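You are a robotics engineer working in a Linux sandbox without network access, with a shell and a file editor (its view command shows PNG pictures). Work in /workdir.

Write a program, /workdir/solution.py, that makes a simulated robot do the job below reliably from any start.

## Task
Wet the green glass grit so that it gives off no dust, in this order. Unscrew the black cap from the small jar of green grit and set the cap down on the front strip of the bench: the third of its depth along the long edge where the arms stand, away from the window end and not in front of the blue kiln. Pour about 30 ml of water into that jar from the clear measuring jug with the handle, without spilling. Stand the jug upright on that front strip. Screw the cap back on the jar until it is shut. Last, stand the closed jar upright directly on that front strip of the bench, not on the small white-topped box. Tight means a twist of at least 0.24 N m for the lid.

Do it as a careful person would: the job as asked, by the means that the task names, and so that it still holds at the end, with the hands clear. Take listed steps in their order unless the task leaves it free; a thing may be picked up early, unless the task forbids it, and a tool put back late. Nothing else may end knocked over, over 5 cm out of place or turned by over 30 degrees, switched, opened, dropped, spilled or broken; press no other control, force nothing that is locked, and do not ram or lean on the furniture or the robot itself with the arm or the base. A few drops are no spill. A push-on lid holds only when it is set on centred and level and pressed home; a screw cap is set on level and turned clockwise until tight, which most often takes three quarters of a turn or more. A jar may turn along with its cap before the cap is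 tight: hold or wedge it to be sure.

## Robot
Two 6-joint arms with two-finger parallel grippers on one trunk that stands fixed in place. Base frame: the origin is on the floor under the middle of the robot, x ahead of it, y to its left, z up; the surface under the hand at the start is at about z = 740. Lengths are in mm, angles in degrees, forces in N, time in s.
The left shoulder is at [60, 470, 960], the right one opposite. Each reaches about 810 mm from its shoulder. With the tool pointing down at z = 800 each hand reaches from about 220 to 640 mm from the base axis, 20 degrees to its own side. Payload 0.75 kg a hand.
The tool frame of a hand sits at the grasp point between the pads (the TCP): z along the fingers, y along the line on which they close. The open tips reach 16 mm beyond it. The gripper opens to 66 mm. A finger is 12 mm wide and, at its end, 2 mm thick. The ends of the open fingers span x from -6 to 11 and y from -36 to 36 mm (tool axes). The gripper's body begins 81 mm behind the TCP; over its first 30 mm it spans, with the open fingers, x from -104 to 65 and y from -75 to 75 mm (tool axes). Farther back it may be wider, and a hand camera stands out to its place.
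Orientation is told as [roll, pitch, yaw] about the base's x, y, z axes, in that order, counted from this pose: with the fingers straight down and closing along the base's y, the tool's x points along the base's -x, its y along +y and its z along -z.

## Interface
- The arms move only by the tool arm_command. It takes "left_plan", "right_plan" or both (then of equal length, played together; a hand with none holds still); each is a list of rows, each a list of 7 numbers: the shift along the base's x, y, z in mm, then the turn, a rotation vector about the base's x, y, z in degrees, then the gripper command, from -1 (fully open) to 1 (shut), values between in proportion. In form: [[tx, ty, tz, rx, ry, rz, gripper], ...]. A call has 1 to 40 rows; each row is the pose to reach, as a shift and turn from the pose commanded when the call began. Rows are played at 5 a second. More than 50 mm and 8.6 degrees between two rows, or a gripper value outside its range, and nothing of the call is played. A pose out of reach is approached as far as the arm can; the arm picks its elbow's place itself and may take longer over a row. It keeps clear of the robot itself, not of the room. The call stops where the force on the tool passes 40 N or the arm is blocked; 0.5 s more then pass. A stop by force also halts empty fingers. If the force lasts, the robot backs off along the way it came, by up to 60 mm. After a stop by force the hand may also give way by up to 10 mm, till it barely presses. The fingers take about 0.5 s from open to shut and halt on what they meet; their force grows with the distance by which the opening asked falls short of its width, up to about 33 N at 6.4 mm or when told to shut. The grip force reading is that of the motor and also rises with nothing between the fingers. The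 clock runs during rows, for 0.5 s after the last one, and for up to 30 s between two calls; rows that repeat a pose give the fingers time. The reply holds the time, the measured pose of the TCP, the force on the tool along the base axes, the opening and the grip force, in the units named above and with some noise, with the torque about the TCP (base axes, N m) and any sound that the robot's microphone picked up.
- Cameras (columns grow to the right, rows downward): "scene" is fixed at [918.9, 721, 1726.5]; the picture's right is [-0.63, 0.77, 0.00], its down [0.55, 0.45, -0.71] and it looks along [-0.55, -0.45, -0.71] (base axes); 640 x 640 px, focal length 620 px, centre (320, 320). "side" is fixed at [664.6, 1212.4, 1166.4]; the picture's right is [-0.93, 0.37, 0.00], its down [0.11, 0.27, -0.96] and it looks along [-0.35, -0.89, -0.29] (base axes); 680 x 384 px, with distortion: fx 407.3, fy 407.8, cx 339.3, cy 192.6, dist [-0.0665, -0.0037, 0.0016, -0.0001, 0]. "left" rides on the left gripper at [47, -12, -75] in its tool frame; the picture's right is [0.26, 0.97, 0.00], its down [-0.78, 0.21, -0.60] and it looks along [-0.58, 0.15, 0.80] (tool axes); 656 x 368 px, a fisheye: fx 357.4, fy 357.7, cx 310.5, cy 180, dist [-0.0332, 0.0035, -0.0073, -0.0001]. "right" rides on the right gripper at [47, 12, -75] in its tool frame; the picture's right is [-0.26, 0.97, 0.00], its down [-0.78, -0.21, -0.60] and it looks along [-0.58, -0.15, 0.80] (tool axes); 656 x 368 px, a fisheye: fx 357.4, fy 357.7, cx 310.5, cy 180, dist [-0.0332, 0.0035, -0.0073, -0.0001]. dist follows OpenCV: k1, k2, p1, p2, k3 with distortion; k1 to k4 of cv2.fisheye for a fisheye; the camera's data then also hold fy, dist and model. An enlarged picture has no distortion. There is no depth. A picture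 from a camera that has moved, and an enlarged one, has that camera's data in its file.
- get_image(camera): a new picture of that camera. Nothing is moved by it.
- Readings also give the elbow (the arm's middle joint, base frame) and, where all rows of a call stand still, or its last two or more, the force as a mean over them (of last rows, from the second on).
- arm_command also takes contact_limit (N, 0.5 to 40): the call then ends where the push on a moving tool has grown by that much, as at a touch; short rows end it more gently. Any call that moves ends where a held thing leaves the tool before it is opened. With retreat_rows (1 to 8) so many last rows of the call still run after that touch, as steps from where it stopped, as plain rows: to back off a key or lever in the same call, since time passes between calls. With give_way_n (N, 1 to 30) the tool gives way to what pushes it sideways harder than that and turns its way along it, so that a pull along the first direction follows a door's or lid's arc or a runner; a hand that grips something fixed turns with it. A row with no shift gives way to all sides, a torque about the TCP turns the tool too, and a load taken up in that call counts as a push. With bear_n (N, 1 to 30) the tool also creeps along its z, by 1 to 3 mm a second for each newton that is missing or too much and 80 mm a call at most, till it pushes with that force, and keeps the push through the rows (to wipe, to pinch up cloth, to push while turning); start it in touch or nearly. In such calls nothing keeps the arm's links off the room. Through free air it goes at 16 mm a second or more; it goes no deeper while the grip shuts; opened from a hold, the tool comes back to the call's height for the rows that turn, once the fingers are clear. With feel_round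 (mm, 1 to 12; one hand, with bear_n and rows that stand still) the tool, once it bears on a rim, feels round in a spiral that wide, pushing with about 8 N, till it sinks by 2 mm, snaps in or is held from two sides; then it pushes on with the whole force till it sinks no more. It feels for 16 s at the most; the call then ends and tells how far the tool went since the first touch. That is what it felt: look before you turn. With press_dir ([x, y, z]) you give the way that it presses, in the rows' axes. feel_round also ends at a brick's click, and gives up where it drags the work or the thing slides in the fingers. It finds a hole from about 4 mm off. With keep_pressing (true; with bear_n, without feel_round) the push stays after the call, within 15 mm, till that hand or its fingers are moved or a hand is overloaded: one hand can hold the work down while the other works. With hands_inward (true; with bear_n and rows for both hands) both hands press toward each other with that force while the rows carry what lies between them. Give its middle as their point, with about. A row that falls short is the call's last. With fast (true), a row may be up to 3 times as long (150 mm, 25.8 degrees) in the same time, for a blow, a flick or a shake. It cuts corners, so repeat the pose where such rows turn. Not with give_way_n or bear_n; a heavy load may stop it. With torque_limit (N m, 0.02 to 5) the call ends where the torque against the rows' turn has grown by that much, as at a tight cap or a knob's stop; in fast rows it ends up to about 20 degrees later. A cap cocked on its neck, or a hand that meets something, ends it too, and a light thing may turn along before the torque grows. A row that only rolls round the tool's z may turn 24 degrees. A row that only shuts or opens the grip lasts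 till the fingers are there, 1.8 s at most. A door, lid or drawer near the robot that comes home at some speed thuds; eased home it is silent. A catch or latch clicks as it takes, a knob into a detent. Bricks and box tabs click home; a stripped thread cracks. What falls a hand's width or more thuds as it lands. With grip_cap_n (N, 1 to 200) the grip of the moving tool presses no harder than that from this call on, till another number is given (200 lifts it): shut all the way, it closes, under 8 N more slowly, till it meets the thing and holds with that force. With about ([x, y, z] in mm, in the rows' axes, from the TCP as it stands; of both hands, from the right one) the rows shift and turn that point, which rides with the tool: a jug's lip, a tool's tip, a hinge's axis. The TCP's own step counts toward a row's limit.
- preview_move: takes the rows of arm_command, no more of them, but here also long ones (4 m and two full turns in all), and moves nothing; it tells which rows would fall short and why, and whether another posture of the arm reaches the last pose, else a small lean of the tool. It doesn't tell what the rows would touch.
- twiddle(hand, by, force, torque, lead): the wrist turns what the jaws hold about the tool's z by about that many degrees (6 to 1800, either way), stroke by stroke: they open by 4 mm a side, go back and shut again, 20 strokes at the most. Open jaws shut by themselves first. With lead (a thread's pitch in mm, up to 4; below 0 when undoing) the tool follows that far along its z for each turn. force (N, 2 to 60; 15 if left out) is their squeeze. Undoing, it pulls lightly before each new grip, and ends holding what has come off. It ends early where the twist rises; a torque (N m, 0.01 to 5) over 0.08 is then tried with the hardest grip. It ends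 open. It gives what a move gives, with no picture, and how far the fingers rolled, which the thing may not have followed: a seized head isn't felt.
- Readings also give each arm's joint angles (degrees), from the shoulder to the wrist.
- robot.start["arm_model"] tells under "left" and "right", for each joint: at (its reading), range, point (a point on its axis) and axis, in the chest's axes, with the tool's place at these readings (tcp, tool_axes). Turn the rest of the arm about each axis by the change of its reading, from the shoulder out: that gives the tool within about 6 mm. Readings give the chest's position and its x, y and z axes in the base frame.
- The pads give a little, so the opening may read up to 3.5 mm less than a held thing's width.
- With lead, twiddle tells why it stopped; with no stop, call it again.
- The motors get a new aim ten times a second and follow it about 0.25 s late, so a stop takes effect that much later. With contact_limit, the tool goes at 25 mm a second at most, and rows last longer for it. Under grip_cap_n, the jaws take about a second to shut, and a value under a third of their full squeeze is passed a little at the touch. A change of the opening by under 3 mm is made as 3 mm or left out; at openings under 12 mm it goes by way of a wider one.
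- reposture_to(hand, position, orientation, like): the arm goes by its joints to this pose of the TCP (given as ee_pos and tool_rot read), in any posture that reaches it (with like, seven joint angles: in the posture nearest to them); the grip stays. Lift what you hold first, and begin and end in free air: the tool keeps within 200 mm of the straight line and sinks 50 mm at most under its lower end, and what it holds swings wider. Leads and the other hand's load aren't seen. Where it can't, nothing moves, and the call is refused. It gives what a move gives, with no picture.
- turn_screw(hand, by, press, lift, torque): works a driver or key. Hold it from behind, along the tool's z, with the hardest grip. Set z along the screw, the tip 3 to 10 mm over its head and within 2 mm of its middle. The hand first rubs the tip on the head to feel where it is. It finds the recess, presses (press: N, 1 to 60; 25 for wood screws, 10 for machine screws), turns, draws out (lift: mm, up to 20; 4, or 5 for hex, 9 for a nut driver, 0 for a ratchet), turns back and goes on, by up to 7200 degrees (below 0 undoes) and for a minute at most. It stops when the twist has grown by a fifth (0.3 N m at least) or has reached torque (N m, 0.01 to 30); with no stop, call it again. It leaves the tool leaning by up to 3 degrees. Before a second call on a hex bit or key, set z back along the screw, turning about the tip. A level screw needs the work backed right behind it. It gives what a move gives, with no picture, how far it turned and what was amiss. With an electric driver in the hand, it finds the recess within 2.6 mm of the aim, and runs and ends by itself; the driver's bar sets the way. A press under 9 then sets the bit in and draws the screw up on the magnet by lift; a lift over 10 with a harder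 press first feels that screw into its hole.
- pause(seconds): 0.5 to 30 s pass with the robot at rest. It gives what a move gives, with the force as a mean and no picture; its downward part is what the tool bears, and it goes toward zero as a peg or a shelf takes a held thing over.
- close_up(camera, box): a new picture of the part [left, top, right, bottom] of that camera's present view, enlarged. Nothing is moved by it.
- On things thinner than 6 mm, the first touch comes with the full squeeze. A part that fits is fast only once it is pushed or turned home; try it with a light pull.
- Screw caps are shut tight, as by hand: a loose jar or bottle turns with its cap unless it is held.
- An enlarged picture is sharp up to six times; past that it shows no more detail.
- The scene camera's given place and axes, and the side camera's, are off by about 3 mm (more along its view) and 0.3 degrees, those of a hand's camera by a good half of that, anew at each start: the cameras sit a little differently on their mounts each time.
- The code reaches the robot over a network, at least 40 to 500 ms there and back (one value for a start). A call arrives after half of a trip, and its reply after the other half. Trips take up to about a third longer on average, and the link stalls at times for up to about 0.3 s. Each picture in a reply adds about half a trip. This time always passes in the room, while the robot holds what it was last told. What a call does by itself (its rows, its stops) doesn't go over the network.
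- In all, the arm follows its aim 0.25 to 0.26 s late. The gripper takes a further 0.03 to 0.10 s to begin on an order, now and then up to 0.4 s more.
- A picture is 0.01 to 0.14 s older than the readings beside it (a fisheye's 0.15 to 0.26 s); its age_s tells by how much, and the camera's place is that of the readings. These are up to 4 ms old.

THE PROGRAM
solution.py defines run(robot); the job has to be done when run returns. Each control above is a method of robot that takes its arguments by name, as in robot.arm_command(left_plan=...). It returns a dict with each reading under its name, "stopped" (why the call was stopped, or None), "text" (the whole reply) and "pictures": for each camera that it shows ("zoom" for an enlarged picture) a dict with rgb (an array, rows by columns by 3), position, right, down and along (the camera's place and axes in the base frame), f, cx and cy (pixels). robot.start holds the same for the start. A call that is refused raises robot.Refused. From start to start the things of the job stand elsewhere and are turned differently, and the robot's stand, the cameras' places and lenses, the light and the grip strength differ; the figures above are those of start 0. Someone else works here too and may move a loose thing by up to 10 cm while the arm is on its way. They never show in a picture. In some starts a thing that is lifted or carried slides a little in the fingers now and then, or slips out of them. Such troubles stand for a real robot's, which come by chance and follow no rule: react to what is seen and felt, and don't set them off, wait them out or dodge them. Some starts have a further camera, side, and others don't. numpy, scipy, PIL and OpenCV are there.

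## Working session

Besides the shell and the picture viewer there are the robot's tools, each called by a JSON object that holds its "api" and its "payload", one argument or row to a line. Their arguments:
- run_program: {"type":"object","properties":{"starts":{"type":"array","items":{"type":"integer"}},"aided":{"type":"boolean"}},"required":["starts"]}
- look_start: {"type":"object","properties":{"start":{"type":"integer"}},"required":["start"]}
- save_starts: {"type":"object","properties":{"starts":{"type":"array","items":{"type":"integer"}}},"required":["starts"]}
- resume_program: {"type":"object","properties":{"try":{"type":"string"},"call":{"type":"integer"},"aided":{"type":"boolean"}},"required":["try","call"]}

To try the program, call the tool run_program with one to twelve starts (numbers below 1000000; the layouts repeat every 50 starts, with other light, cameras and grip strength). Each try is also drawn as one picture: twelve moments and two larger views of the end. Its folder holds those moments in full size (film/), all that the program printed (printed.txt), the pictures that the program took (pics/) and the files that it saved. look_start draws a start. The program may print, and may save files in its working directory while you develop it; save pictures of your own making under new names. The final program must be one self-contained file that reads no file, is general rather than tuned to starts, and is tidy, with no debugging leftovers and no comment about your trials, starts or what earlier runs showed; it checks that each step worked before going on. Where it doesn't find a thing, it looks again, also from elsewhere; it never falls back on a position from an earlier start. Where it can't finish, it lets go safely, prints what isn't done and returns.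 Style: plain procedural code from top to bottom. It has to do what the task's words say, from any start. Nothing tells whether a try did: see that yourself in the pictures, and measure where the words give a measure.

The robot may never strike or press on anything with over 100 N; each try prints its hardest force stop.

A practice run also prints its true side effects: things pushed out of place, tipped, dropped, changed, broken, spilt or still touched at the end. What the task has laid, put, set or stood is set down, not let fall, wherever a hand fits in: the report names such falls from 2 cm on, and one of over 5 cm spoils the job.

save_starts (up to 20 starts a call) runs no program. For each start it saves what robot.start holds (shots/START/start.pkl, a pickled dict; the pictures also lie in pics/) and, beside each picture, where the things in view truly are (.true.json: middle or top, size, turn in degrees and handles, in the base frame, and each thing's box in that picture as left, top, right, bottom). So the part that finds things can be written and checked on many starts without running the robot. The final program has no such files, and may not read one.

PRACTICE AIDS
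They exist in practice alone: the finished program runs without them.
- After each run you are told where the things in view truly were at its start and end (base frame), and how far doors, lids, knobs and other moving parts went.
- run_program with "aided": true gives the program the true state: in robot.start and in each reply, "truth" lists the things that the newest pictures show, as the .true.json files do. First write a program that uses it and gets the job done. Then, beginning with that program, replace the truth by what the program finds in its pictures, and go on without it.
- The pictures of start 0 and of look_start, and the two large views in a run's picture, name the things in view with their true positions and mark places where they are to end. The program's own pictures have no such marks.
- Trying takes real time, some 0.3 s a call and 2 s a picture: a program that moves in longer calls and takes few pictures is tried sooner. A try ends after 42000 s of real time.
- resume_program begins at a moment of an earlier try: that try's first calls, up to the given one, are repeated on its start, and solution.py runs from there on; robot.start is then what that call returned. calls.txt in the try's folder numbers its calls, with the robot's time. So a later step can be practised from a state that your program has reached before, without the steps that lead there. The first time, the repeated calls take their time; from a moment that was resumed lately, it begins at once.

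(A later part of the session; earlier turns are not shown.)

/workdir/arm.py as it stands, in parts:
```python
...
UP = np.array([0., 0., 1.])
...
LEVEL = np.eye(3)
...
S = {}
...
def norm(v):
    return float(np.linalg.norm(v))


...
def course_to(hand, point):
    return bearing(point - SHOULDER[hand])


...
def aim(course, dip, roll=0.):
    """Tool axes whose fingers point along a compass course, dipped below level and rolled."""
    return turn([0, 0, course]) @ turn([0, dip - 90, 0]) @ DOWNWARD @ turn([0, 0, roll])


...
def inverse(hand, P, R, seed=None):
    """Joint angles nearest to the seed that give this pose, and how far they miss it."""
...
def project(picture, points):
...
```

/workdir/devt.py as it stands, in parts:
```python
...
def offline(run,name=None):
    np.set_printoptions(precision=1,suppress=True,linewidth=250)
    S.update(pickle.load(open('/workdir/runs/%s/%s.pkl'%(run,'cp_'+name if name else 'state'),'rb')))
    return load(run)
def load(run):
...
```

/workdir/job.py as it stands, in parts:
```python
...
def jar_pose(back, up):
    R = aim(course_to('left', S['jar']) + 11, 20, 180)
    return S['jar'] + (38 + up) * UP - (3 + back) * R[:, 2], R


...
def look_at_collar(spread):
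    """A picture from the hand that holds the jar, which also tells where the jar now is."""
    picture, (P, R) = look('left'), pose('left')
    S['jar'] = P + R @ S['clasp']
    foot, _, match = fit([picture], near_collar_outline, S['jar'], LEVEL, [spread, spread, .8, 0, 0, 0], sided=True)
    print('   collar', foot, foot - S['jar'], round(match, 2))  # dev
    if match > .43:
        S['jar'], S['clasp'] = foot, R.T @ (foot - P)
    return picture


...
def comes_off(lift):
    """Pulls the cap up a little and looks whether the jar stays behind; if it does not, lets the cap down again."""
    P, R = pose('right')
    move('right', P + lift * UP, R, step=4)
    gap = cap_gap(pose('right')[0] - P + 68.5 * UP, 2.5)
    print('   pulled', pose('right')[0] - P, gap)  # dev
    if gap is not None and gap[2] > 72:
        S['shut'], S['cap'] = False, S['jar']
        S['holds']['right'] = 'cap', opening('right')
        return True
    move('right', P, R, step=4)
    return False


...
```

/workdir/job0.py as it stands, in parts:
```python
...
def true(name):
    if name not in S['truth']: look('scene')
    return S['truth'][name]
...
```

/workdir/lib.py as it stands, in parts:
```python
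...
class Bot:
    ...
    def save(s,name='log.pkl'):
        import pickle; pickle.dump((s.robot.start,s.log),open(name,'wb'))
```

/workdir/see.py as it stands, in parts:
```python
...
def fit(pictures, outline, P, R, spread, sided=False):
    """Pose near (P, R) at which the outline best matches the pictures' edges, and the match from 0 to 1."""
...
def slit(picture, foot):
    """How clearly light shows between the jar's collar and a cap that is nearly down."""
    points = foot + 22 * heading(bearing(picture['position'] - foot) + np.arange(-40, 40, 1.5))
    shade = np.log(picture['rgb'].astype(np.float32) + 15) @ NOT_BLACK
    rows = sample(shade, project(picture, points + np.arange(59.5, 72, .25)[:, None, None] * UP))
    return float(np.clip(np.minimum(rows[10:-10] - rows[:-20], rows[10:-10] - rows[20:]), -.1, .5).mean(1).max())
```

```bash
cd /workdir; grep -c "robot's body" runs/03*_start*/out.txt | grep -v ":0"; grep -h -B1 "out of reach" runs/03[0-5]*_start*/out.txt | grep -v "^--" | cut -c1-200 | head -60
```

```text
runs/035_start63/out.txt:5
runs/036_start67/out.txt:94
 43  68.1 l travel<reposture       [318.8 -80.  995.9] q [64.  21.  96.5 78.1  1.4 76.3] F [-4.5, 16.2, 9.0] [-0.33, 0.09, -0.2] o 66.1
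   >> ["left hand out of reach, approached as far as the arm can: row 24 (row 24: the arm can't take that pose from this posture; short by 4.0 mm and 7.0 degrees)"]
133 221.9 l move<withdraw          [286.5 -53.3 877.1] q [ 72.9  31.9 111.6  28.9 -35.3 161.4] F [5.2, -12.7, -10.0] [0.14, 0.05, -0.16] o 66.0
   >> ["left hand out of reach, approached as far as the arm can: row 2 (row 2: the arm would meet the robot's body; short by 12.0 mm and 0.0 degrees)"]
286 440.0 l move<withdraw          [287.9 -70.1 858.8] q [ 72.9  36.  107.3  27.7 -34.  162.9] F [4.4, -14.7, -8.1] [0.32, 0.34, -0.07] o 65.8
   >> ["left hand out of reach, approached as far as the arm can: row 5 (row 5: the arm would meet the robot's body; short by 12.0 mm and 0.0 degrees)"]
289 444.5 l move<withdraw          [287.7 -69.9 860.6] q [ 73.   35.7 107.5  27.5 -34.1 163. ] F [4.6, -13.6, -9.3] [0.13, 0.09, 0.04] o 65.8
   >> ["left hand out of reach, approached as far as the arm can: row 1 (row 1: the arm would meet the robot's body; short by 10.0 mm and 1.0 degrees)"]
442 663.8 l move<hold_jar          [281.9 -46.4 893. ] q [ 73.   27.9 113.4  31.4 -32.1 157.8] F [-5.4, 11.6, 6.4] [0.32, 0.31, -0.03] o 65.5
   >> ["left hand out of reach, approached as far as the arm can: row 5 (row 5: the arm would meet the robot's body; short by 6.0 mm and 0.0 degrees)"]
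506 760.1 l move<withdraw          [284.9 -50.3 872.1] q [ 72.5  32.1 112.6  26.5 -36.  162.6] F [5.7, -11.9, -11.0] [0.0, -0.06, -0.06] o 66.0
   >> ["left hand out of reach, approached as far as the arm can: row 1 (row 1: the arm would meet the robot's body; short by 4.0 mm and 0.0 degrees)"]
```

```bash
cd /workdir
cat > t61.py <<'E'
import json,glob,collections,numpy as np,pickle
import arm,see,job,devt
from job import *
C=collections.defaultdict(list)
for s in range(40):
    T=json.load(open(glob.glob(f'shots/{s}/pics/*scene.true.json')[0]))
    T=T if isinstance(T,list) else T.get('things',T)
    for t in T:
        if t['name']=='green frit jar': C[tuple(int(round(v,-1)) for v in t['centre'][:2])].append(s)
devt.offline('036_start67')
S['errors']['left']=np.zeros(12)
for k,v in sorted(C.items()):
    o=[]
    for off in (11,7):
      for back,up in ((90,120),(60,12),(38,0),(0,0)):
        jar=np.array([*k,806.])
        R=aim(course_to('left',jar)+off,20,180); P=jar+(38+up)*UP-(3+back)*R[:,2]
        q,m=inverse('left',P,R,np.array([66,25,90,70,-22,115.]))
        o.append('%.1f/%.0f/%.0f/%.0f'%(q[0],q[1],q[4],q[5]))
      o.append('|')
    print(k,v,*o)
print(S['model']['left']['range'])
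E
python3 t61.py; grep -h " l .*hold_jar" runs/03[0-6]*_start*/out.txt | sed 's/.*q \[ *//' | awk '{print int($1*2)/2, int($2/10)*10}' | sort -n | uniq -c | tail -20
```

```text
(330, -200) [29, 31] 74.7/27/-18/117 73.7/44/-24/147 73.0/49/-23/146 71.9/57/-18/136 | 72.3/26/-13/129 71.7/43/-22/158 71.2/49/-21/157 70.5/56/-16/149 |
(330, -150) [5, 24, 26, 33, 36] 73.8/19/-20/130 72.7/37/-30/156 71.9/43/-29/156 70.7/49/-25/152 | 71.2/19/-16/143 70.5/37/-28/164 70.0/42/-28/164 69.2/49/-23/162 |
(330, -100) [13, 17] 72.9/12/-23/138 71.6/32/-35/161 70.7/37/-35/162 69.3/43/-32/160 | 70.0/11/-20/149 69.1/31/-34/168 68.5/37/-34/168 67.7/43/-30/167 |
(380, -200) [11, 20, 28, 35] 70.8/30/-17/109 69.8/47/-22/141 69.2/53/-20/139 68.2/61/-16/123 | 68.6/29/-12/119 67.9/46/-19/153 67.5/52/-17/151 66.9/60/-12/137 |
(380, -150) [2, 6, 9, 14, 15, 18, 19, 23, 27, 34] 69.7/23/-19/125 68.6/40/-27/152 67.9/46/-26/152 66.8/52/-22/146 | 67.2/22/-15/138 66.5/40/-25/162 66.0/45/-25/161 65.3/52/-20/157 |
(380, -100) [0, 8, 10, 12, 16, 38] 68.5/16/-22/134 67.2/35/-33/159 66.4/40/-32/159 65.1/46/-28/157 | 65.7/15/-18/146 64.9/34/-31/166 64.4/39/-31/166 63.5/46/-27/165 |
(430, -200) [3, 4, 25] 67.1/34/-16/98 66.2/51/-19/132 65.6/57/-17/127 64.7/67/-14/97 | 65.0/34/-10/104 64.4/50/-16/146 64.0/56/-14/141 63.4/66/-9/105 |
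(430, -150) [1, 21, 22, 30, 32, 37, 39] 65.8/27/-18/118 64.8/44/-24/147 64.1/49/-23/146 63.1/57/-18/136 | 63.4/26/-13/129 62.8/43/-22/158 62.3/49/-21/157 61.7/56/-16/149 |
(430, -100) [7] 64.3/20/-20/129 63.2/38/-29/155 62.4/43/-29/155 61.2/50/-25/151 | 61.7/19/-16/142 61.0/37/-28/164 60.5/43/-27/164 59.7/49/-23/161 |
[[-175.  175.]
 [-104.   70.]
 [   2.  178.]
 [-175.  175.]
 [-105.  126.]
 [-175.  175.]]
      8 72 30
      5 72 40
     10 72 50
     89 72.5 20
     10 72.5 30
     15 72.5 40
      3 72.5 50
      4 73 20
      3 73 30
     17 73 40
      4 73 50
      3 73.5 30
     16 73.5 40
      4 73.5 50
      2 74 30
      9 74 40
      1 74 50
      5 74.5 40
      3 75 40
      2 75.5 40
```

```bash
cd /workdir; cat > t62.py <<'E'
import sys,glob,numpy as np,re
import arm,see,job,devt
from job import *
# refit of collar for pictures, with z clipped
for run in sorted(glob.glob('runs/036_start*')):
    run=run[5:]; L=devt.offline(run)
    txt=open(f'runs/{run}/out.txt').read().split('\n')
    rows=[l for l in txt if l.startswith('   collar')]
    low=[(l) for l in rows if float(l.split()[-1])<.45]
    zs=[float(re.findall(r'[-\d.]+',l)[2]) for l in rows]
    print(run,len(rows),'z',min(zs),np.median(zs),max(zs),'low',len(low))
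    for l in low: print('    ',l)
E
python3 t62.py; grep -h "   collar" runs/03[45]_start*/out.txt | sed 's/[][]/ /g' | awk '{print int($4)}' | sort -n | uniq -c | tr '\n' ';'; grep -h "   collar" runs/03[456]_start*/out.txt | sed 's/[][]/ /g' | awk '{print int($NF*20)/20}' | sort -n | uniq -c | tr '\n' ';'
```

```text
036_start64 14 z 802.3 806.8 809.1 low 2
        collar [ 379.7 -157.2  806.4] [-1.2 -0.2 -1.2] 0.4
        collar [ 383.6 -157.2  802.3] [ 1.5 -2.5  2. ] 0.31
036_start67 8 z 806.6 807.35 809.7 low 1
        collar [ 320.7 -103.   808. ] [-0.8  0.9  2. ] 0.41
036_start70 24 z 806.1 807.8 809.7 low 5
        collar [ 384.8 -205.4  809.7] [ 3. -3.  2.] 0.3
        collar [ 384.1 -201.5  808.6] [-1.8 -1.4  1.3] 0.42
        collar [ 382.5 -206.1  807.6] [-2.5 -0.7  0.5] 0.4
        collar [ 377.1 -214.6  808.1] [ 3.5 -3.8  0.8] 0.34
        collar [ 376.6 -208.5  806.4] [-1.1 -0.4  0.2] 0.42
036_start78 29 z 804.9 807.3 811.4 low 3
        collar [ 389.  -198.3  807.1] [-1.7  0.3  0.6] 0.41
        collar [ 390.9 -202.8  811.4] [ 2.3 -4.2  1.5] 0.29
        collar [ 392.2 -195.3  807.9] [-0.4  0.2  0.5] 0.33
036_start81 29 z 805.8 808.4 811.5 low 4
        collar [ 332.1 -197.1  806.4] [-1.  -0.7 -2. ] 0.44
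        collar [ 331.  -197.3  811.5] [ 3.  -3.6  2. ] 0.34
        collar [ 332.5 -192.2  807. ] [ 0.7 -0.4 -1.5] 0.42
        collar [ 334.7 -187.7  805.8] [-0.7  1.6 -1.6] 0.4
036_start87 31 z 806.6 807.3 810.1 low 1
        collar [ 422.  -153.9  807.1] [-0.9  0.  -0.5] 0.43
      1 800;      2 801;      1 802;      1 804;      9 805;     41 806;     86 807;     94 808;     46 809;     15 810;      2 811;      2 812;      1 0.15;      9 0.25;     10 0.3;     14 0.35;     18 0.4;     18 0.45;     35 0.5;     92 0.55;    115 0.6;     65 0.65;     43 0.7;     14 0.75;      1 0.8;
```

```bash
cd /workdir; cat t57.py | head -50; cat > t63.py <<'E'
import sys,glob,numpy as np,re,pickle
import arm,see,job,devt
from job import *
out=[]
for run in sorted(glob.glob('runs/036_start*')):
    run=run[5:]; L=devt.offline(run)
    txt=open(f'runs/{run}/out.txt').read().split('\n')
    n=0; calls=[]
    for i,l in enumerate(txt):
        m=re.match(r' *(\d+) +[\d.]+ [lr] ',l)
        if m: n=int(m.group(1))
        if l.startswith('   pulled'):
            c=[x for x in txt[i-4:i] if x.startswith('   collar')][-1]
            v=[float(x) for x in re.findall(r'[-\d.]+',c)]
            calls.append((n+1,np.array(v[:3])-v[3:6],v[6],l))
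    for n,guess,m,l in calls:
        e=[e for e in L if e['call']==n and e['camera']=='left'][0]
        T=e['truth']; true=np.array(T['lid']['centre'])-T['green frit jar']['centre']
        out.append(dict(run=run,call=n,picture={k:v for k,v in e['picture'].items() if not isinstance(k,tuple)},guess=guess,match=m,line=l,true=true,tilt=(T['lid']['tilt'],T['green frit jar']['tilt']),poses=e['poses']))
        print(run,n,guess,m,l,'true',true+[0,0,30.5],out[-1]['tilt'])
pickle.dump(out,open('pulls.pkl','wb'))
E
python3 t63.py
```

```text
import sys,re,numpy as np,cv2
import arm,see,job,devt
from arm import *
from see import *
from PIL import Image
ims=[]
for run,a,b in (('035_start81',490,533),('035_start63',395,420)):
    L=devt.offline(run)
    t=open('runs/%s/out.txt'%run).read().split('\n'); k=-1; G={}; C={}
    num=lambda s:np.array([float(x) for x in s[s.index('[')+1:s.index(']')].split()])
    for l in t:
        if l.startswith('   collar'): k+=1; C[k]=num(l)
        if l.startswith('   gap'): G[k]=num(l)
    es=[e for e in L if e['tag']=='look_at_collar']
    for k,e in enumerate(es):
        if a<=e['call']<=b and k in G:
            p=e['picture']; im=p['rgb'].copy()
            for o,P,c in ((near_collar_outline,C[k],(0,255,255)),(skirt_outline,C[k]+G[k],(255,255,0))):
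                for u,v in project(p,o(p['position']-P)[:,:3]+P): cv2.circle(im,(int(u),int(v)),1,c,-1)
            cv2.putText(im,str(e['call']),(160,250),0,.6,(255,255,255))
            ims.append(im[:260,150:550])
ims=ims[:12]
while len(ims)%3: ims.append(0*ims[0])
Image.fromarray(np.vstack([np.hstack(ims[i:i+3]) for i in range(0,len(ims),3)])).save('view/a.png')
036_start64 59 [ 379.4 -156.6  808.1] 0.62    pulled [-1.3 -1.2  7. ] [-0.5 -0.5 74.9] true [-1.  -1.  73.5] (1, 0)
036_start64 125 [ 376.3 -159.3  809.2] 0.67    pulled [-1.6 -1.7  2.2] [-0.   0.4 67.8] true [ 1.   1.  66.5] (2, 2)
036_start64 194 [ 379.6 -157.   808. ] 0.63    pulled [-0.8 -0.3  9.2] [-0.5  2.  79.2] true [ 0.   1.  76.5] (1, 0)
036_start64 237 [ 382.1 -154.7  800.3] 0.31    pulled [-1.3 -0.7  4. ] [-0.8  2.5 69.5] true [-5.  -4.  76.5] (1, 3)
036_start67 59 [ 325.9 -101.1  808.2] 0.7    pulled [-0.2 -0.7  7.2] [-0.2  0.6 76.4] true [ 0.  -1.  74.5] (0, 0)
036_start67 117 [ 320.  -107.   810.2] 0.66    pulled [-0.6 -1.3  3.6] [-0.6  1.2 69. ] true [ 1.   0.  66.5] (1, 1)
036_start70 60 [ 385.3 -198.8  809.8] 0.7    pulled [-1.1 -1.2  7.8] [-2.1  0.2 76.9] true [-3.  -2.  74.5] (0, 0)
036_start70 119 [ 381.8 -202.4  807.7] 0.3    pulled [-3.2 -1.6  0.3] [ 0.8  0.2 66.7] true [ 0.   0.  66.5] (2, 1)
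036_start70 193 [ 379.2 -213.5  808.1] 0.59    pulled [-1.2 -0.8 11.2] [-0.9 -2.4 78.5] true [-2.  -1.  78.5] (1, 0)
036_start70 268 [ 379.6 -208.2  808.8] 0.54    pulled [-2.6 -1.6  1.3] [ 0.3 -0.  67.1] true [ 0.   1.  66.5] (1, 1)
036_start70 340 [ 382.  -206.7  807.1] 0.6    pulled [-1.7 -2.   8. ] [-3.5 -3.5 76.2] true [-4.  -4.  75.5] (1, 0)
036_start70 393 [ 373.6 -210.8  807.3] 0.34    pulled [-2.  -1.6  0.9] [ 1.6  0.6 67. ] true [ 1.   1.  66.5] (2, 2)
036_start78 59 [ 387.9 -201.1  808.2] 0.64    pulled [-0.3  0.1  8.4] [ 0.7  0.4 77.3] true [ 1.  -1.  75.5] (1, 1)
036_start78 117 [ 386.8 -201.3  808.9] 0.55    pulled [-1.6 -1.5  2.4] [-0.1  0.6 67.9] true [ 1.   0.  66.5] (2, 2)
036_start78 189 [ 389.  -197.9  807.5] 0.66    pulled [-1.2 -0.5  9.1] [-0.6  0.3 78.4] true [-1.   0.  76.5] (1, 0)
036_start78 227 [ 391.7 -198.   805. ] 0.68    pulled [-1.7 -1.5  9.5] [-1.1 -1.5 75.7] true [-1.   0.  79.5] (10, 2)
036_start78 275 [ 388.6 -198.6  809.9] 0.29    pulled [-1.9 -2.2  2.2] [ 0.6  0.5 67.8] true [ 1.   1.  66.5] (2, 2)
036_start78 352 [ 392.5 -193.6  807.9] 0.61    pulled [ 1.  -0.1  9.4] [ 1.1 -0.2 78.4] true [ 1.  -1.  77.5] (0, 0)
036_start78 416 [ 394.9 -194.4  809.9] 0.63    pulled [-2.1 -1.4  2.9] [-0.4  0.8 68.3] true [ 0.   0.  65.5] (1, 1)
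036_start81 80 [ 329.  -199.2  807.1] 0.6    pulled [0.3 0.4 9.5] [ 0.4 -0.9 77.7] true [ 0.   0.  77.5] (1, 0)
036_start81 127 [ 330.6 -197.9  810.2] 0.51    pulled [-1.4 -1.8  2.4] [-0.1  0.5 67.8] true [ 0.   0.  66.5] (1, 1)
036_start81 197 [ 329.1 -197.3  806.4] 0.61    pulled [-2.2 -1.1  9.1] [-1.4 -1.  77.3] true [-2.  -2.  76.5] (0, 0)
036_start81 236 [ 333.  -194.4  807.5] 0.68    pulled [-1.2 -1.8  5.3] [-3.1 -0.2 72.5] true [-4.   1.  77.5] (9, 3)
036_start81 285 [ 328.  -193.7  809.5] 0.34    pulled [-2.6 -2.2  1.6] [ 0.9 -0.2 67.2] true [ 0.   1.  66.5] (1, 1)
036_start81 356 [ 329.4 -192.   807.8] 0.62    pulled [-1.6 -1.   9.3] [-0.7 -0.6 77.6] true [ 0.  -2.  76.5] (0, 0)
036_start81 414 [ 332.3 -188.8  809.9] 0.48    pulled [-1.9 -2.   1.5] [-0.3  0.6 68. ] true [ 1.   0.  66.5] (1, 1)
036_start87 59 [ 431.4 -152.5  806.9] 0.68    pulled [-1.9 -2.   8. ] [-1.3 -1.9 76.3] true [-1.  -2.  75.5] (0, 0)
036_start87 129 [ 427.8 -157.2  809.2] 0.69    pulled [-1.1 -1.1  1.7] [ 0.1 -0.  68.1] true [ 0.  -1.  66.5] (2, 1)
036_start87 206 [ 427.1 -156.8  807.4] 0.69    pulled [-1.5 -1.   7.2] [-0.3 -1.  75.3] true [-1.  -1.  74.5] (0, 0)
036_start87 249 [ 426.1 -158.6  806.1] 0.61    pulled [-2.4 -1.4  6.3] [-9.   6.4 78.8] true [-6.   5.  79.5] (5, 7)
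036_start87 301 [ 419.  -156.3  807.8] 0.64    pulled [-1.8 -2.   0.6] [ 0.   0.2 67.4] true [ 1.   0.  65.5] (2, 1)
036_start87 371 [ 419.9 -154.2  807.6] 0.75    pulled [-1.3 -0.6  7.4] [-0.  -0.5 75.3] true [ 0.  -1.  74.5] (0, 0)
036_start87 438 [ 418.9 -156.7  808.5] 0.72    pulled [-1.9 -1.9  2. ] [-0.2  0.4 67.7] true [ 0.   0.  65.5] (1, 1)
```

```bash
cd /workdir; cat > t64.py <<'E'
import pickle,numpy as np,re,cv2
from see import *
from PIL import Image
np.set_printoptions(precision=1,suppress=True,linewidth=250)
D=pickle.load(open('pulls.pkl','rb')); ims=[]
for d in D:
    p=d['picture']; g=d['guess'].copy(); g[2]=max(g[2],806)
    rise=np.array([float(x) for x in re.findall(r'[-\d.]+',d['line'])][:3])
    for sp in ([2,2,.8],[3,3,2]):
        foot,_,m=fit([p],near_collar_outline,g,LEVEL,sp+[0,0,0],sided=True)
        if m>.5: break
    rim,_,m2=fit([p],skirt_outline,foot+rise+68.5*UP,LEVEL,[2.5,2.5,1.2,0,0,0],sided=True)
    rim3,_,m3=fit([p],skirt_outline,foot+72*UP,LEVEL,[2.5,2.5,3,0,0,0],sided=True)
    print(d['run'],d['call'],sp,foot-g,round(m,2),'gap',rim-foot,round(m2,2),'wide',rim3-foot,round(m3,2),'true',d['true']+[0,0,30.5],d['tilt'],'slit',round(slit(p,foot),2))
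    if d['match']<.5 or max(d['tilt'])>2:
        im=p['rgb'].copy()
        for o,P,c in ((near_collar_outline,foot,(0,255,255)),(skirt_outline,rim,(255,255,0))):
            for u,v in project(p,o(p['position']-P)[:,:3]+P): cv2.circle(im,(int(u),int(v)),1,c,-1)
        cv2.putText(im,d['run'][-2:]+' '+str(d['call']),(160,250),0,.6,(255,255,255)); ims.append(im[:260,150:550])
ims=ims[:12]
while len(ims)%3: ims.append(0*ims[0])
Image.fromarray(np.vstack([np.hstack(ims[i:i+3]) for i in range(0,len(ims),3)])).save('view/a.png')
E
python3 t64.py
```

```text
036_start64 59 [2, 2, 0.8] [ 0.7  0.7 -0.7] 0.62 gap [-0.5 -0.5 74.9] 0.57 wide [-0.5 -0.5 74.9] 0.57 true [-1.  -1.  73.5] (1, 0) slit -0.0
036_start64 125 [2, 2, 0.8] [ 0.5 -0.2 -0.1] 0.67 gap [-0.   0.4 67.8] 0.53 wide [ 0.1  0.3 67.6] 0.52 true [ 1.   1.  66.5] (2, 2) slit 0.38
036_start64 194 [2, 2, 0.8] [ 1.4 -0.4 -1.1] 0.63 gap [-0.5  1.9 79.1] 0.49 wide [-0.4  3.1 79.6] 0.5 true [ 0.   1.  76.5] (1, 0) slit -0.0
036_start64 237 [2, 2, 0.8] [-0.3  1.2  2. ] 0.67 gap [-6.7 -6.9 75.5] 0.37 wide [-6.5 -5.4 76.4] 0.37 true [-5.  -4.  76.5] (1, 3) slit -0.0
036_start67 59 [2, 2, 0.8] [-2.2 -1.2 -0.6] 0.7 gap [-0.2  0.5 76.4] 0.55 wide [-0.2  0.6 76.5] 0.55 true [ 0.  -1.  74.5] (0, 0) slit -0.01
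036_start67 117 [2, 2, 0.8] [ 0.3  0.4 -0.5] 0.66 gap [-0.6  1.2 69.1] 0.52 wide [ 1.4 -1.3 65.5] 0.53 true [ 1.   0.  66.5] (1, 1) slit 0.36
036_start70 60 [2, 2, 0.8] [-1.5 -2.1 -1.4] 0.7 gap [-2.1  0.2 76.9] 0.52 wide [-2.1  0.3 76.9] 0.52 true [-3.  -2.  74.5] (0, 0) slit -0.01
036_start70 119 [3, 3, 2] [ 1.2 -0.8  5.1] 0.4 gap [-9.1 -7.9 70.8] 0.13 wide [-2.   3.  64.2] 0.46 true [ 0.   0.  66.5] (2, 1) slit -0.01
036_start70 193 [2, 2, 0.8] [-2.  -1.5 -0. ] 0.58 gap [-0.8 -2.6 78.3] 0.5 wide [-0.9 -2.6 78.3] 0.5 true [-2.  -1.  78.5] (1, 0) slit -0.03
036_start70 268 [2, 2, 0.8] [ 1.3 -0.  -0.4] 0.54 gap [ 0.3 -0.1 67.1] 0.6 wide [ 0.3 -0.1 67.1] 0.6 true [ 0.   1.  66.5] (1, 1) slit 0.31
036_start70 340 [2, 2, 0.8] [-2.3 -1.1  0.8] 0.6 gap [-3.5 -3.5 76.2] 0.52 wide [-3.5 -3.5 76.2] 0.52 true [-4.  -4.  75.5] (1, 0) slit 0.0
036_start70 393 [3, 3, 2] [ 5.7 -6.2 -2.5] 0.35 gap [-4.   4.4 66.4] 0.46 wide [-4.   6.5 68.9] 0.6 true [ 1.   1.  66.5] (2, 2) slit -0.01
036_start78 59 [2, 2, 0.8] [ 1.3  1.1 -0. ] 0.64 gap [ 0.7  0.4 77.3] 0.51 wide [ 0.7  0.4 77.3] 0.51 true [ 1.  -1.  75.5] (1, 1) slit 0.0
036_start78 117 [2, 2, 0.8] [ 1.1  0.2 -0.3] 0.55 gap [-0.1  0.6 67.9] 0.52 wide [ 0.2  0.  67. ] 0.53 true [ 1.   0.  66.5] (2, 2) slit 0.37
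036_start78 189 [2, 2, 0.8] [ 2.8 -0.9 -0.1] 0.66 gap [-0.6  0.4 78.5] 0.52 wide [-0.6  0.4 78.5] 0.52 true [-1.   0.  76.5] (1, 0) slit 0.0
036_start78 227 [2, 2, 0.8] [0.2 0.  1.8] 0.71 gap [-0.8 -1.9 75. ] 0.44 wide [-0.8 -2.  74.9] 0.44 true [-1.   0.  79.5] (10, 2) slit 0.0
036_start78 275 [3, 3, 2] [ 1.8 -1.2  5. ] 0.44 gap [-8.1 -7.5 70.4] 0.14 wide [-1.8  2.4 64. ] 0.42 true [ 1.   1.  66.5] (2, 2) slit -0.01
036_start78 352 [2, 2, 0.8] [ 2.  -0.3 -0.6] 0.61 gap [ 1.1 -0.2 78.4] 0.52 wide [ 1.1 -0.2 78.4] 0.52 true [ 1.  -1.  77.5] (0, 0) slit -0.01
036_start78 416 [2, 2, 0.8] [ 0.1  0.8 -0.4] 0.63 gap [-0.4  0.8 68.3] 0.51 wide [ 0.1  0.1 67.4] 0.55 true [ 0.   0.  65.5] (1, 1) slit 0.38
036_start81 80 [2, 2, 0.8] [ 3.   0.1 -0.9] 0.55 gap [-0.2  0.9 80.6] 0.5 wide [-0.   0.  79.7] 0.48 true [ 0.   0.  77.5] (1, 0) slit 0.03
036_start81 127 [2, 2, 0.8] [ 1.1 -0.1 -0.7] 0.52 gap [-0.1  0.5 67.9] 0.56 wide [ 0.   0.2 67.4] 0.57 true [ 0.   0.  66.5] (1, 1) slit 0.36
036_start81 197 [2, 2, 0.8] [2.9 1.7 2. ] 0.61 gap [-1.4 -0.6 77.6] 0.53 wide [-1.4 -0.6 77.6] 0.53 true [-2.  -2.  76.5] (0, 0) slit -0.01
036_start81 236 [2, 2, 0.8] [ 0.4 -0.9  2. ] 0.68 gap [-3.1 -0.3 72.5] 0.57 wide [-3.1 -0.3 72.5] 0.57 true [-4.   1.  77.5] (9, 3) slit 0.13
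036_start81 285 [3, 3, 2] [ 1.8 -1.6  5.1] 0.43 gap [-9.  -5.  71.8] 0.13 wide [-1.7  2.5 64. ] 0.43 true [ 0.   1.  66.5] (1, 1) slit -0.01
036_start81 356 [2, 2, 0.8] [2.9 0.9 1.1] 0.62 gap [-0.8 -0.6 77.7] 0.5 wide [-0.8 -0.6 77.7] 0.5 true [ 0.  -2.  76.5] (0, 0) slit 0.01
036_start81 414 [2, 2, 0.8] [ 0.3 -0.9 -0.4] 0.53 gap [-0.1  0.  67.1] 0.57 wide [-0.1 -0.1 67. ] 0.56 true [ 1.   0.  66.5] (1, 1) slit 0.37
036_start87 59 [2, 2, 0.8] [ 0.8 -1.   1.2] 0.68 gap [-1.3 -1.9 76.3] 0.56 wide [-1.3 -1.9 76.3] 0.56 true [-1.  -2.  75.5] (0, 0) slit 0.01
036_start87 129 [2, 2, 0.8] [ 1.2 -0.1  0.9] 0.69 gap [ 0.1 -0.  68.1] 0.57 wide [ 0.1 -0.  68.1] 0.57 true [ 0.  -1.  66.5] (2, 1) slit 0.45
036_start87 206 [2, 2, 0.8] [ 0.3 -0.1 -0.2] 0.69 gap [-0.3 -1.  75.3] 0.59 wide [-0.3 -0.9 75.4] 0.59 true [-1.  -1.  74.5] (0, 0) slit -0.01
036_start87 249 [2, 2, 0.8] [ 3.7 -3.4  2. ] 0.61 gap [-8.5  5.1 77.3] 0.37 wide [-5.9  3.  74.6] 0.33 true [-6.   5.  79.5] (5, 7) slit 0.23
036_start87 301 [2, 2, 0.8] [0.8 0.3 0.5] 0.64 gap [-0.   0.3 67.5] 0.57 wide [ 0.1  0.  67. ] 0.57 true [ 1.   0.  65.5] (2, 1) slit 0.37
036_start87 371 [2, 2, 0.8] [ 0.9 -1.4 -0.7] 0.75 gap [-0.  -0.5 75.3] 0.58 wide [-0.1 -0.4 75.4] 0.58 true [ 0.  -1.  74.5] (0, 0) slit -0.02
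036_start87 438 [2, 2, 0.8] [ 1.  -0.   0.7] 0.72 gap [-0.2  0.4 67.7] 0.58 wide [-0.2  0.5 67.8] 0.58 true [ 0.   0.  65.5] (1, 1) slit 0.43
```

View /workdir/view/a.png

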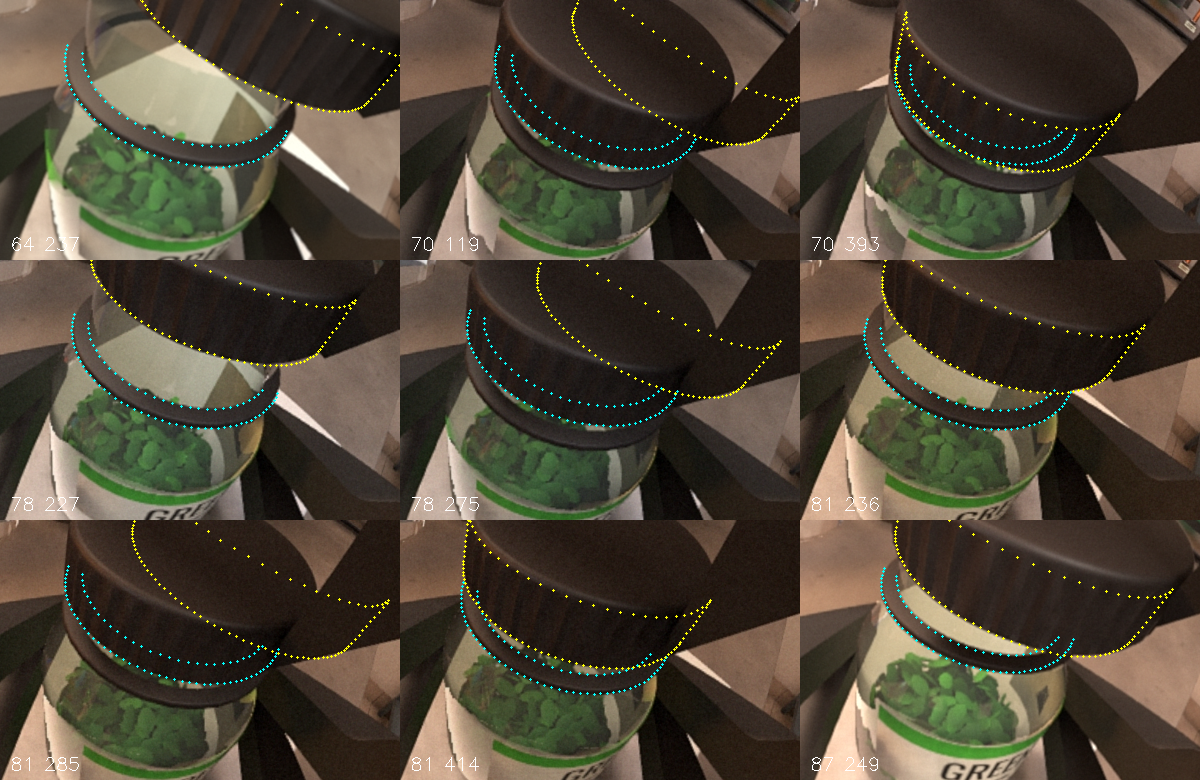

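```bash
cd /workdir; grep -n -E "   collar \[.* (79[0-9]|80[0-4])\.[0-9 ]*\] \[" runs/03[3456]_start*/out.txt | cut -c1-150; grep -h -A4 -B12 -E "   collar \[.* (80[0-2])\.[0-9 ]*\] \[" runs/03[45]_start*/out.txt | cut -c1-120 | grep -E "left|collar|gap|true" | head -40
```

```text
runs/033_start35/out.txt:108:   collar [ 384.1 -202.7  804. ] [-5.2 -0.5 -2. ] 0.19
runs/035_start81/out.txt:1019:   collar [ 335.7 -192.3  802.2] [ 1.5 -3.8  2. ] 0.25
runs/035_start81/out.txt:1037:   collar [ 332.5 -189.8  801.2] [-0.9 -1.1  2. ] 0.27
runs/035_start81/out.txt:1054:   collar [ 333.  -190.4  801. ] [-0.9 -2.5  2. ] 0.29
runs/035_start81/out.txt:1070:   collar [ 333.7 -189.3  800.5] [-1.7 -2.1  2. ] 0.3
runs/035_start85/out.txt:500:   collar [ 368.1 -209.   804.8] [-0.6 -0.3  0.2] 0.47
runs/036_start64/out.txt:473:   collar [ 383.6 -157.2  802.3] [ 1.5 -2.5  2. ] 0.31
runs/036_start78/out.txt:427:   collar [ 392.8 -197.6  804.9] [ 0.4 -0.5 -0.1] 0.66
          left [ 330.  -191.2  836.3] [-2.7, -1.4, 0.1] 47.8
         true  jar [330, -187, 843, -88, 2]  lid [331, -188, 881, 38, 4]
          left [ 330.  -191.1  835.9] [-0.1, -3.1, 0.2] 47.8
          left [ 330.4 -190.9  835.6] [-1.5, -1.0, 0.2] 47.8
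          left [ 330.6 -190.7  835.2] [-1.1, -1.4, 0.0] 47.8
         true  lid [333, -189, 881, 38, 3]
          left [ 331.6 -190.1  835. ] [1.5, -4.6, -0.5] 47.8
         true  jar [332, -186, 844, -87, 3]
   collar [ 335.7 -192.3  802.2] [ 1.5 -3.8  2. ] 0.25
   gap [-0.   0.7 77. ] guess [ 0.6  1.  73.9] 0.38
          left [ 331.8 -189.9  834.5] [0.4, -1.2, 0.9] 47.8
         true  lid [334, -186, 880, 38, 2]
          left [ 332.  -189.8  834.4] [-1.1, -2.0, 0.5] 47.8
          left [ 331.7 -190.   834.3] [-0.8, -2.5, 0.2] 47.5
          left [ 331.2 -190.2  834.2] [-1.4, -2.6, -0.7] 47.5
         true  jar [331, -186, 843, -87, 1]  lid [332, -185, 879, 38, 2]
          left [ 330.7 -190.5  834.2] [-1.7, -1.7, 0.0] 47.5
          left [ 330.8 -190.4  834.1] [-1.2, -2.2, 0.3] 47.5
          left [ 330.9 -190.3  834. ] [-0.5, -1.7, -0.5] 47.5
   collar [ 332.5 -189.8  801.2] [-0.9 -1.1  2. ] 0.27
   gap [-1.4  3.4 76. ] guess [-0.3 -0.5 73.6] 0.44
          left [ 330.7 -190.3  833.9] [-2.8, 0.0, -1.2] 47.5
          left [ 330.5 -190.3  833.8] [-2.9, 0.1, -0.5] 47.5
          left [ 330.4 -190.3  833.8] [-2.6, -1.2, 0.1] 47.5
          left [ 330.5 -190.3  833.8] [-1.8, 0.1, -0.1] 47.5
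          left [ 330.5 -190.2  833.8] [-2.4, 0.8, -0.8] 47.5
         true  box [334, -202, 773, -90, 0]
          left [ 330.7 -190.2  833.8] [-2.7, 0.8, -0.4] 47.5
          left [ 331.3 -189.6  833.8] [-0.7, -1.6, 0.2] 47.5
   collar [ 333.  -190.4  801. ] [-0.9 -2.5  2. ] 0.29
   gap [-1.6  3.3 77.3] guess [-0.3  0.9 74.3] 0.46
          left [ 331.4 -189.5  833.8] [-0.7, -1.5, -0.2] 47.5
          left [ 331.4 -189.5  833.7] [-1.6, 0.7, -0.8] 47.5
          left [ 331.3 -189.5  833.7] [-2.0, -0.3, 0.6] 47.5
          left [ 331.3 -189.5  833.6] [-1.8, 0.6, -0.2] 47.5
          left [ 331.5 -189.3  833.5] [-2.3, 2.2, 0.1] 47.5
         true  lid [332, -185, 879, 38, 0]
          left [ 332.7 -189.1  833.3] [-1.5, -0.3, -0.1] 47.5
         true  jar [332, -184, 843, -87, 0]
   collar [ 333.7 -189.3  800.5] [-1.7 -2.1  2. ] 0.3
```

```bash
cd /workdir; cp job.py job_036.py; python3 - <<'E'
s=open('job.py').read()
s=s.replace("""    R = aim(course_to('left', S['jar']) + 11, 20, 180)
    return S['jar'] + (38 + up) * UP - (3 + back) * R[:, 2], R
""","""    \"\"\"The left hand's pose at the jar, or so far back and up from it with the wrist kept off the trunk.\"\"\"
    R = aim(course_to('left', S['jar']) + 11, 20, 180)
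    P = S['jar'] + (38 + up) * UP - (3 + back) * R[:, 2]
    return P + [max(190 + 200 * R[0, 2] - P[0], 0) * (back == 60), 0, 0], R
""")
s=s.replace("""    S['jar'] = P + R @ S['clasp']
""","""    S['jar'] = np.maximum(P + R @ S['clasp'], [-np.inf, -np.inf, BOX_TOP + 1])
""")
s=s.replace("if gap is not None and gap[2] > 72:","if gap is None or norm(gap - 67.5 * UP) > 4:")
open('job.py','w').write(s)
E
grep -h "   pulled" runs/036_start*/out.txt | wc -l; grep -n "def jar_pose" -A6 job.py
```

```text
33
241:def jar_pose(back, up):
242-    """The left hand's pose at the jar, or so far back and up from it with the wrist kept off the trunk."""
243-    R = aim(course_to('left', S['jar']) + 11, 20, 180)
244-    P = S['jar'] + (38 + up) * UP - (3 + back) * R[:, 2]
245-    return P + [max(190 + 200 * R[0, 2] - P[0], 0) * (back == 60), 0, 0], R
246-
247-
```

```bash
cd /workdir; python3 - <<'E'
import json,glob,collections
C=collections.Counter()
for s in range(40):
    T=json.load(open(glob.glob(f'shots/{s}/pics/*scene.true.json')[0]))
    T=T if isinstance(T,list) else T.get('things',T)
    C[tuple((t['name'],t['centre'][2]) for t in T if t['name'] in('green frit jar','measuring jug','dark lens box'))]+=1
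print(C)
E
ls runs/034_start60; grep -n -B14 -A12 "TROUBLE" runs/034_start60/out.txt | cut -c1-210 | sed 's/ F \[.*\] o / o /'; cat sm.py
```

```text
Counter({(('green frit jar', 842.0), ('measuring jug', 812.0), ('dark lens box', 773.0)): 40})
calls.txt
cp_brought.pkl
cp_jug.pkl
cp_open_jar.pkl
cp_over.pkl
cp_picked.pkl
cp_poured.pkl
cp_ready_jug.pkl
cp_shut_jar.pkl
cp_stand_jar.pkl
cp_stand_jug.pkl
cp_survey.pkl
cp_tight.pkl
cp_wet_grit.pkl
film
film.png
log.stream
out.txt
pics
printed.txt
solution.py
state.pkl
406-223 370.5 r centre<regrip          [388.2 -88.7 886. ] q [  52.2   35.9   70.8  -10.6   77.5 -126. ] o 50.7
407-          left [389.6 -85.  843.1] [0.3, 0.8, -0.4] 47.5
408-224 372.4 r fingers<grip           [388.  -88.  886.4] q [  52.2   35.9   70.8  -10.4   77.4 -126. ] o 42.8
409-          left [388.5 -85.4 843.1] [-0.6, 0.3, 0.2] 47.5
410-CHECKPOINT tight 224 real 2415
411-   collar [388.7 -83.5 807.8] [-0.9  1.1 -0.1] 0.36
412-   turned 276 slit -0.02
413-226 374.1 l fingers<withdraw       [388.8 -85.3 843. ] q [ 65.9  47.9  86.8  34.1 -28.8 156.4] o 65.5
414-         true  lid [382, -99, 876, -14, 1]
415-227 376.4 l move<withdraw          [349.2 -39.1 870. ] q [ 68.1  36.6 103.7  32.8 -33.9 159.9] o 65.5
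416-CHECKPOINT shut_jar 227 real 2427
417-228 379.0 r move<shift             [389.1 -89.7 921.9] q [  52.1   34.    67.   -10.7   83.1 -126.2] o 0.0
418-   >> ['stopped in row 7 (right hand): the held thing left the tool; the commanded pose is now the measured one']
419-         true  jar [384, -104, 842, -92, 0]  lid [384, -104, 876, -12, 0]
420:TROUBLE stand_jar the jar slipped out of the right hand
421-229 380.6 r fingers<withdraw       [389.1 -89.9 921.8] q [  52.1   34.    67.1  -10.7   83.1 -126.2] o 65.8
422-230 382.9 r move<withdraw          [389.8 -88.4 989.6] q [  52.2   33.9   54.3  -10.9   96.8 -126.3] o 65.8
423-231 385.4 l move<withdraw          [309.3   7.5 898.1] q [ 71.3  25.6 118.1  35.1 -37.5 160.2] o 65.5
424-232 388.0 r reposture<go           [ 332.1 -328.5 1042.2] q [ 30.6  -8.9 104.1 -10.6  90.    0.7] o 65.8
425-233 389.6 l move<rise              [ 309.5   11.5 1000.6] q [ 71.1  11.  115.   57.4 -25.2 134.3] o 65.5
426-234 392.6 l reposture<go           [ 329.8  328.8 1036.6] q [ 31.9  -8.4 105.2  -1.4  85.    7.2] o 65.5
427-235 393.9 r reposture<go           [ 298.8 -193.9 1060.4] q [ 51.9   2.2  88.1 -10.6  94.    0.8] o 65.8
428-   examine right jar [391.7 -86.3 805.6] [ 2.2 -1.7 -2.4] 0 0.87
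429-237 396.5 r reposture<go           [387.8 -88.5 968.9] q [ 51.7  32.6  60.5 -10.6  91.9   0.5] o 65.8
430-238 397.5 r move<take_top          [391.2 -85.  913.9] q [ 51.6  34.7  67.5 -10.5  82.    0.8] o 65.8
431-   examine right cap [386.6 -86.2 867.7] [-5.1  0.2 -2.8] 0 0.88
432-240 400.5 r move<take_top          [388.9 -87.9 884.6] q [ 51.7  35.1  72.5 -10.7  76.    0.8] o 65.8
import sys,glob,re
# summary of a batch: sm.py 030
for d in sorted(glob.glob('runs/%s_start*'%sys.argv[1]),key=lambda d:int(d.split('start')[1])):
    t=open(d+'/out.txt').read().split('\n'); n=0; o=[]; ml=[]; push=0
    for l in t:
        m=re.match(r' *(\d+) +[\d.]+ [lr] (\S+)',l)
        if m:
            n=int(m.group(1)); push+=m.group(2).startswith('seat_cap<')
        if l.startswith('   DASH'): w=l.split(); ml.append('%s:%s'%(w[2][:4],w[-1]))
        if l.startswith(('TROUBLE','   turned','Done','Stopped','   REFUSED','Traceback')): o.append('%d %s'%(n,l.strip()[:110]))
    print(d[5:],' '.join(ml),'| pushes',push,'| aims',sum('watch' in l for l in t)); print('     ',' || '.join(o))
```

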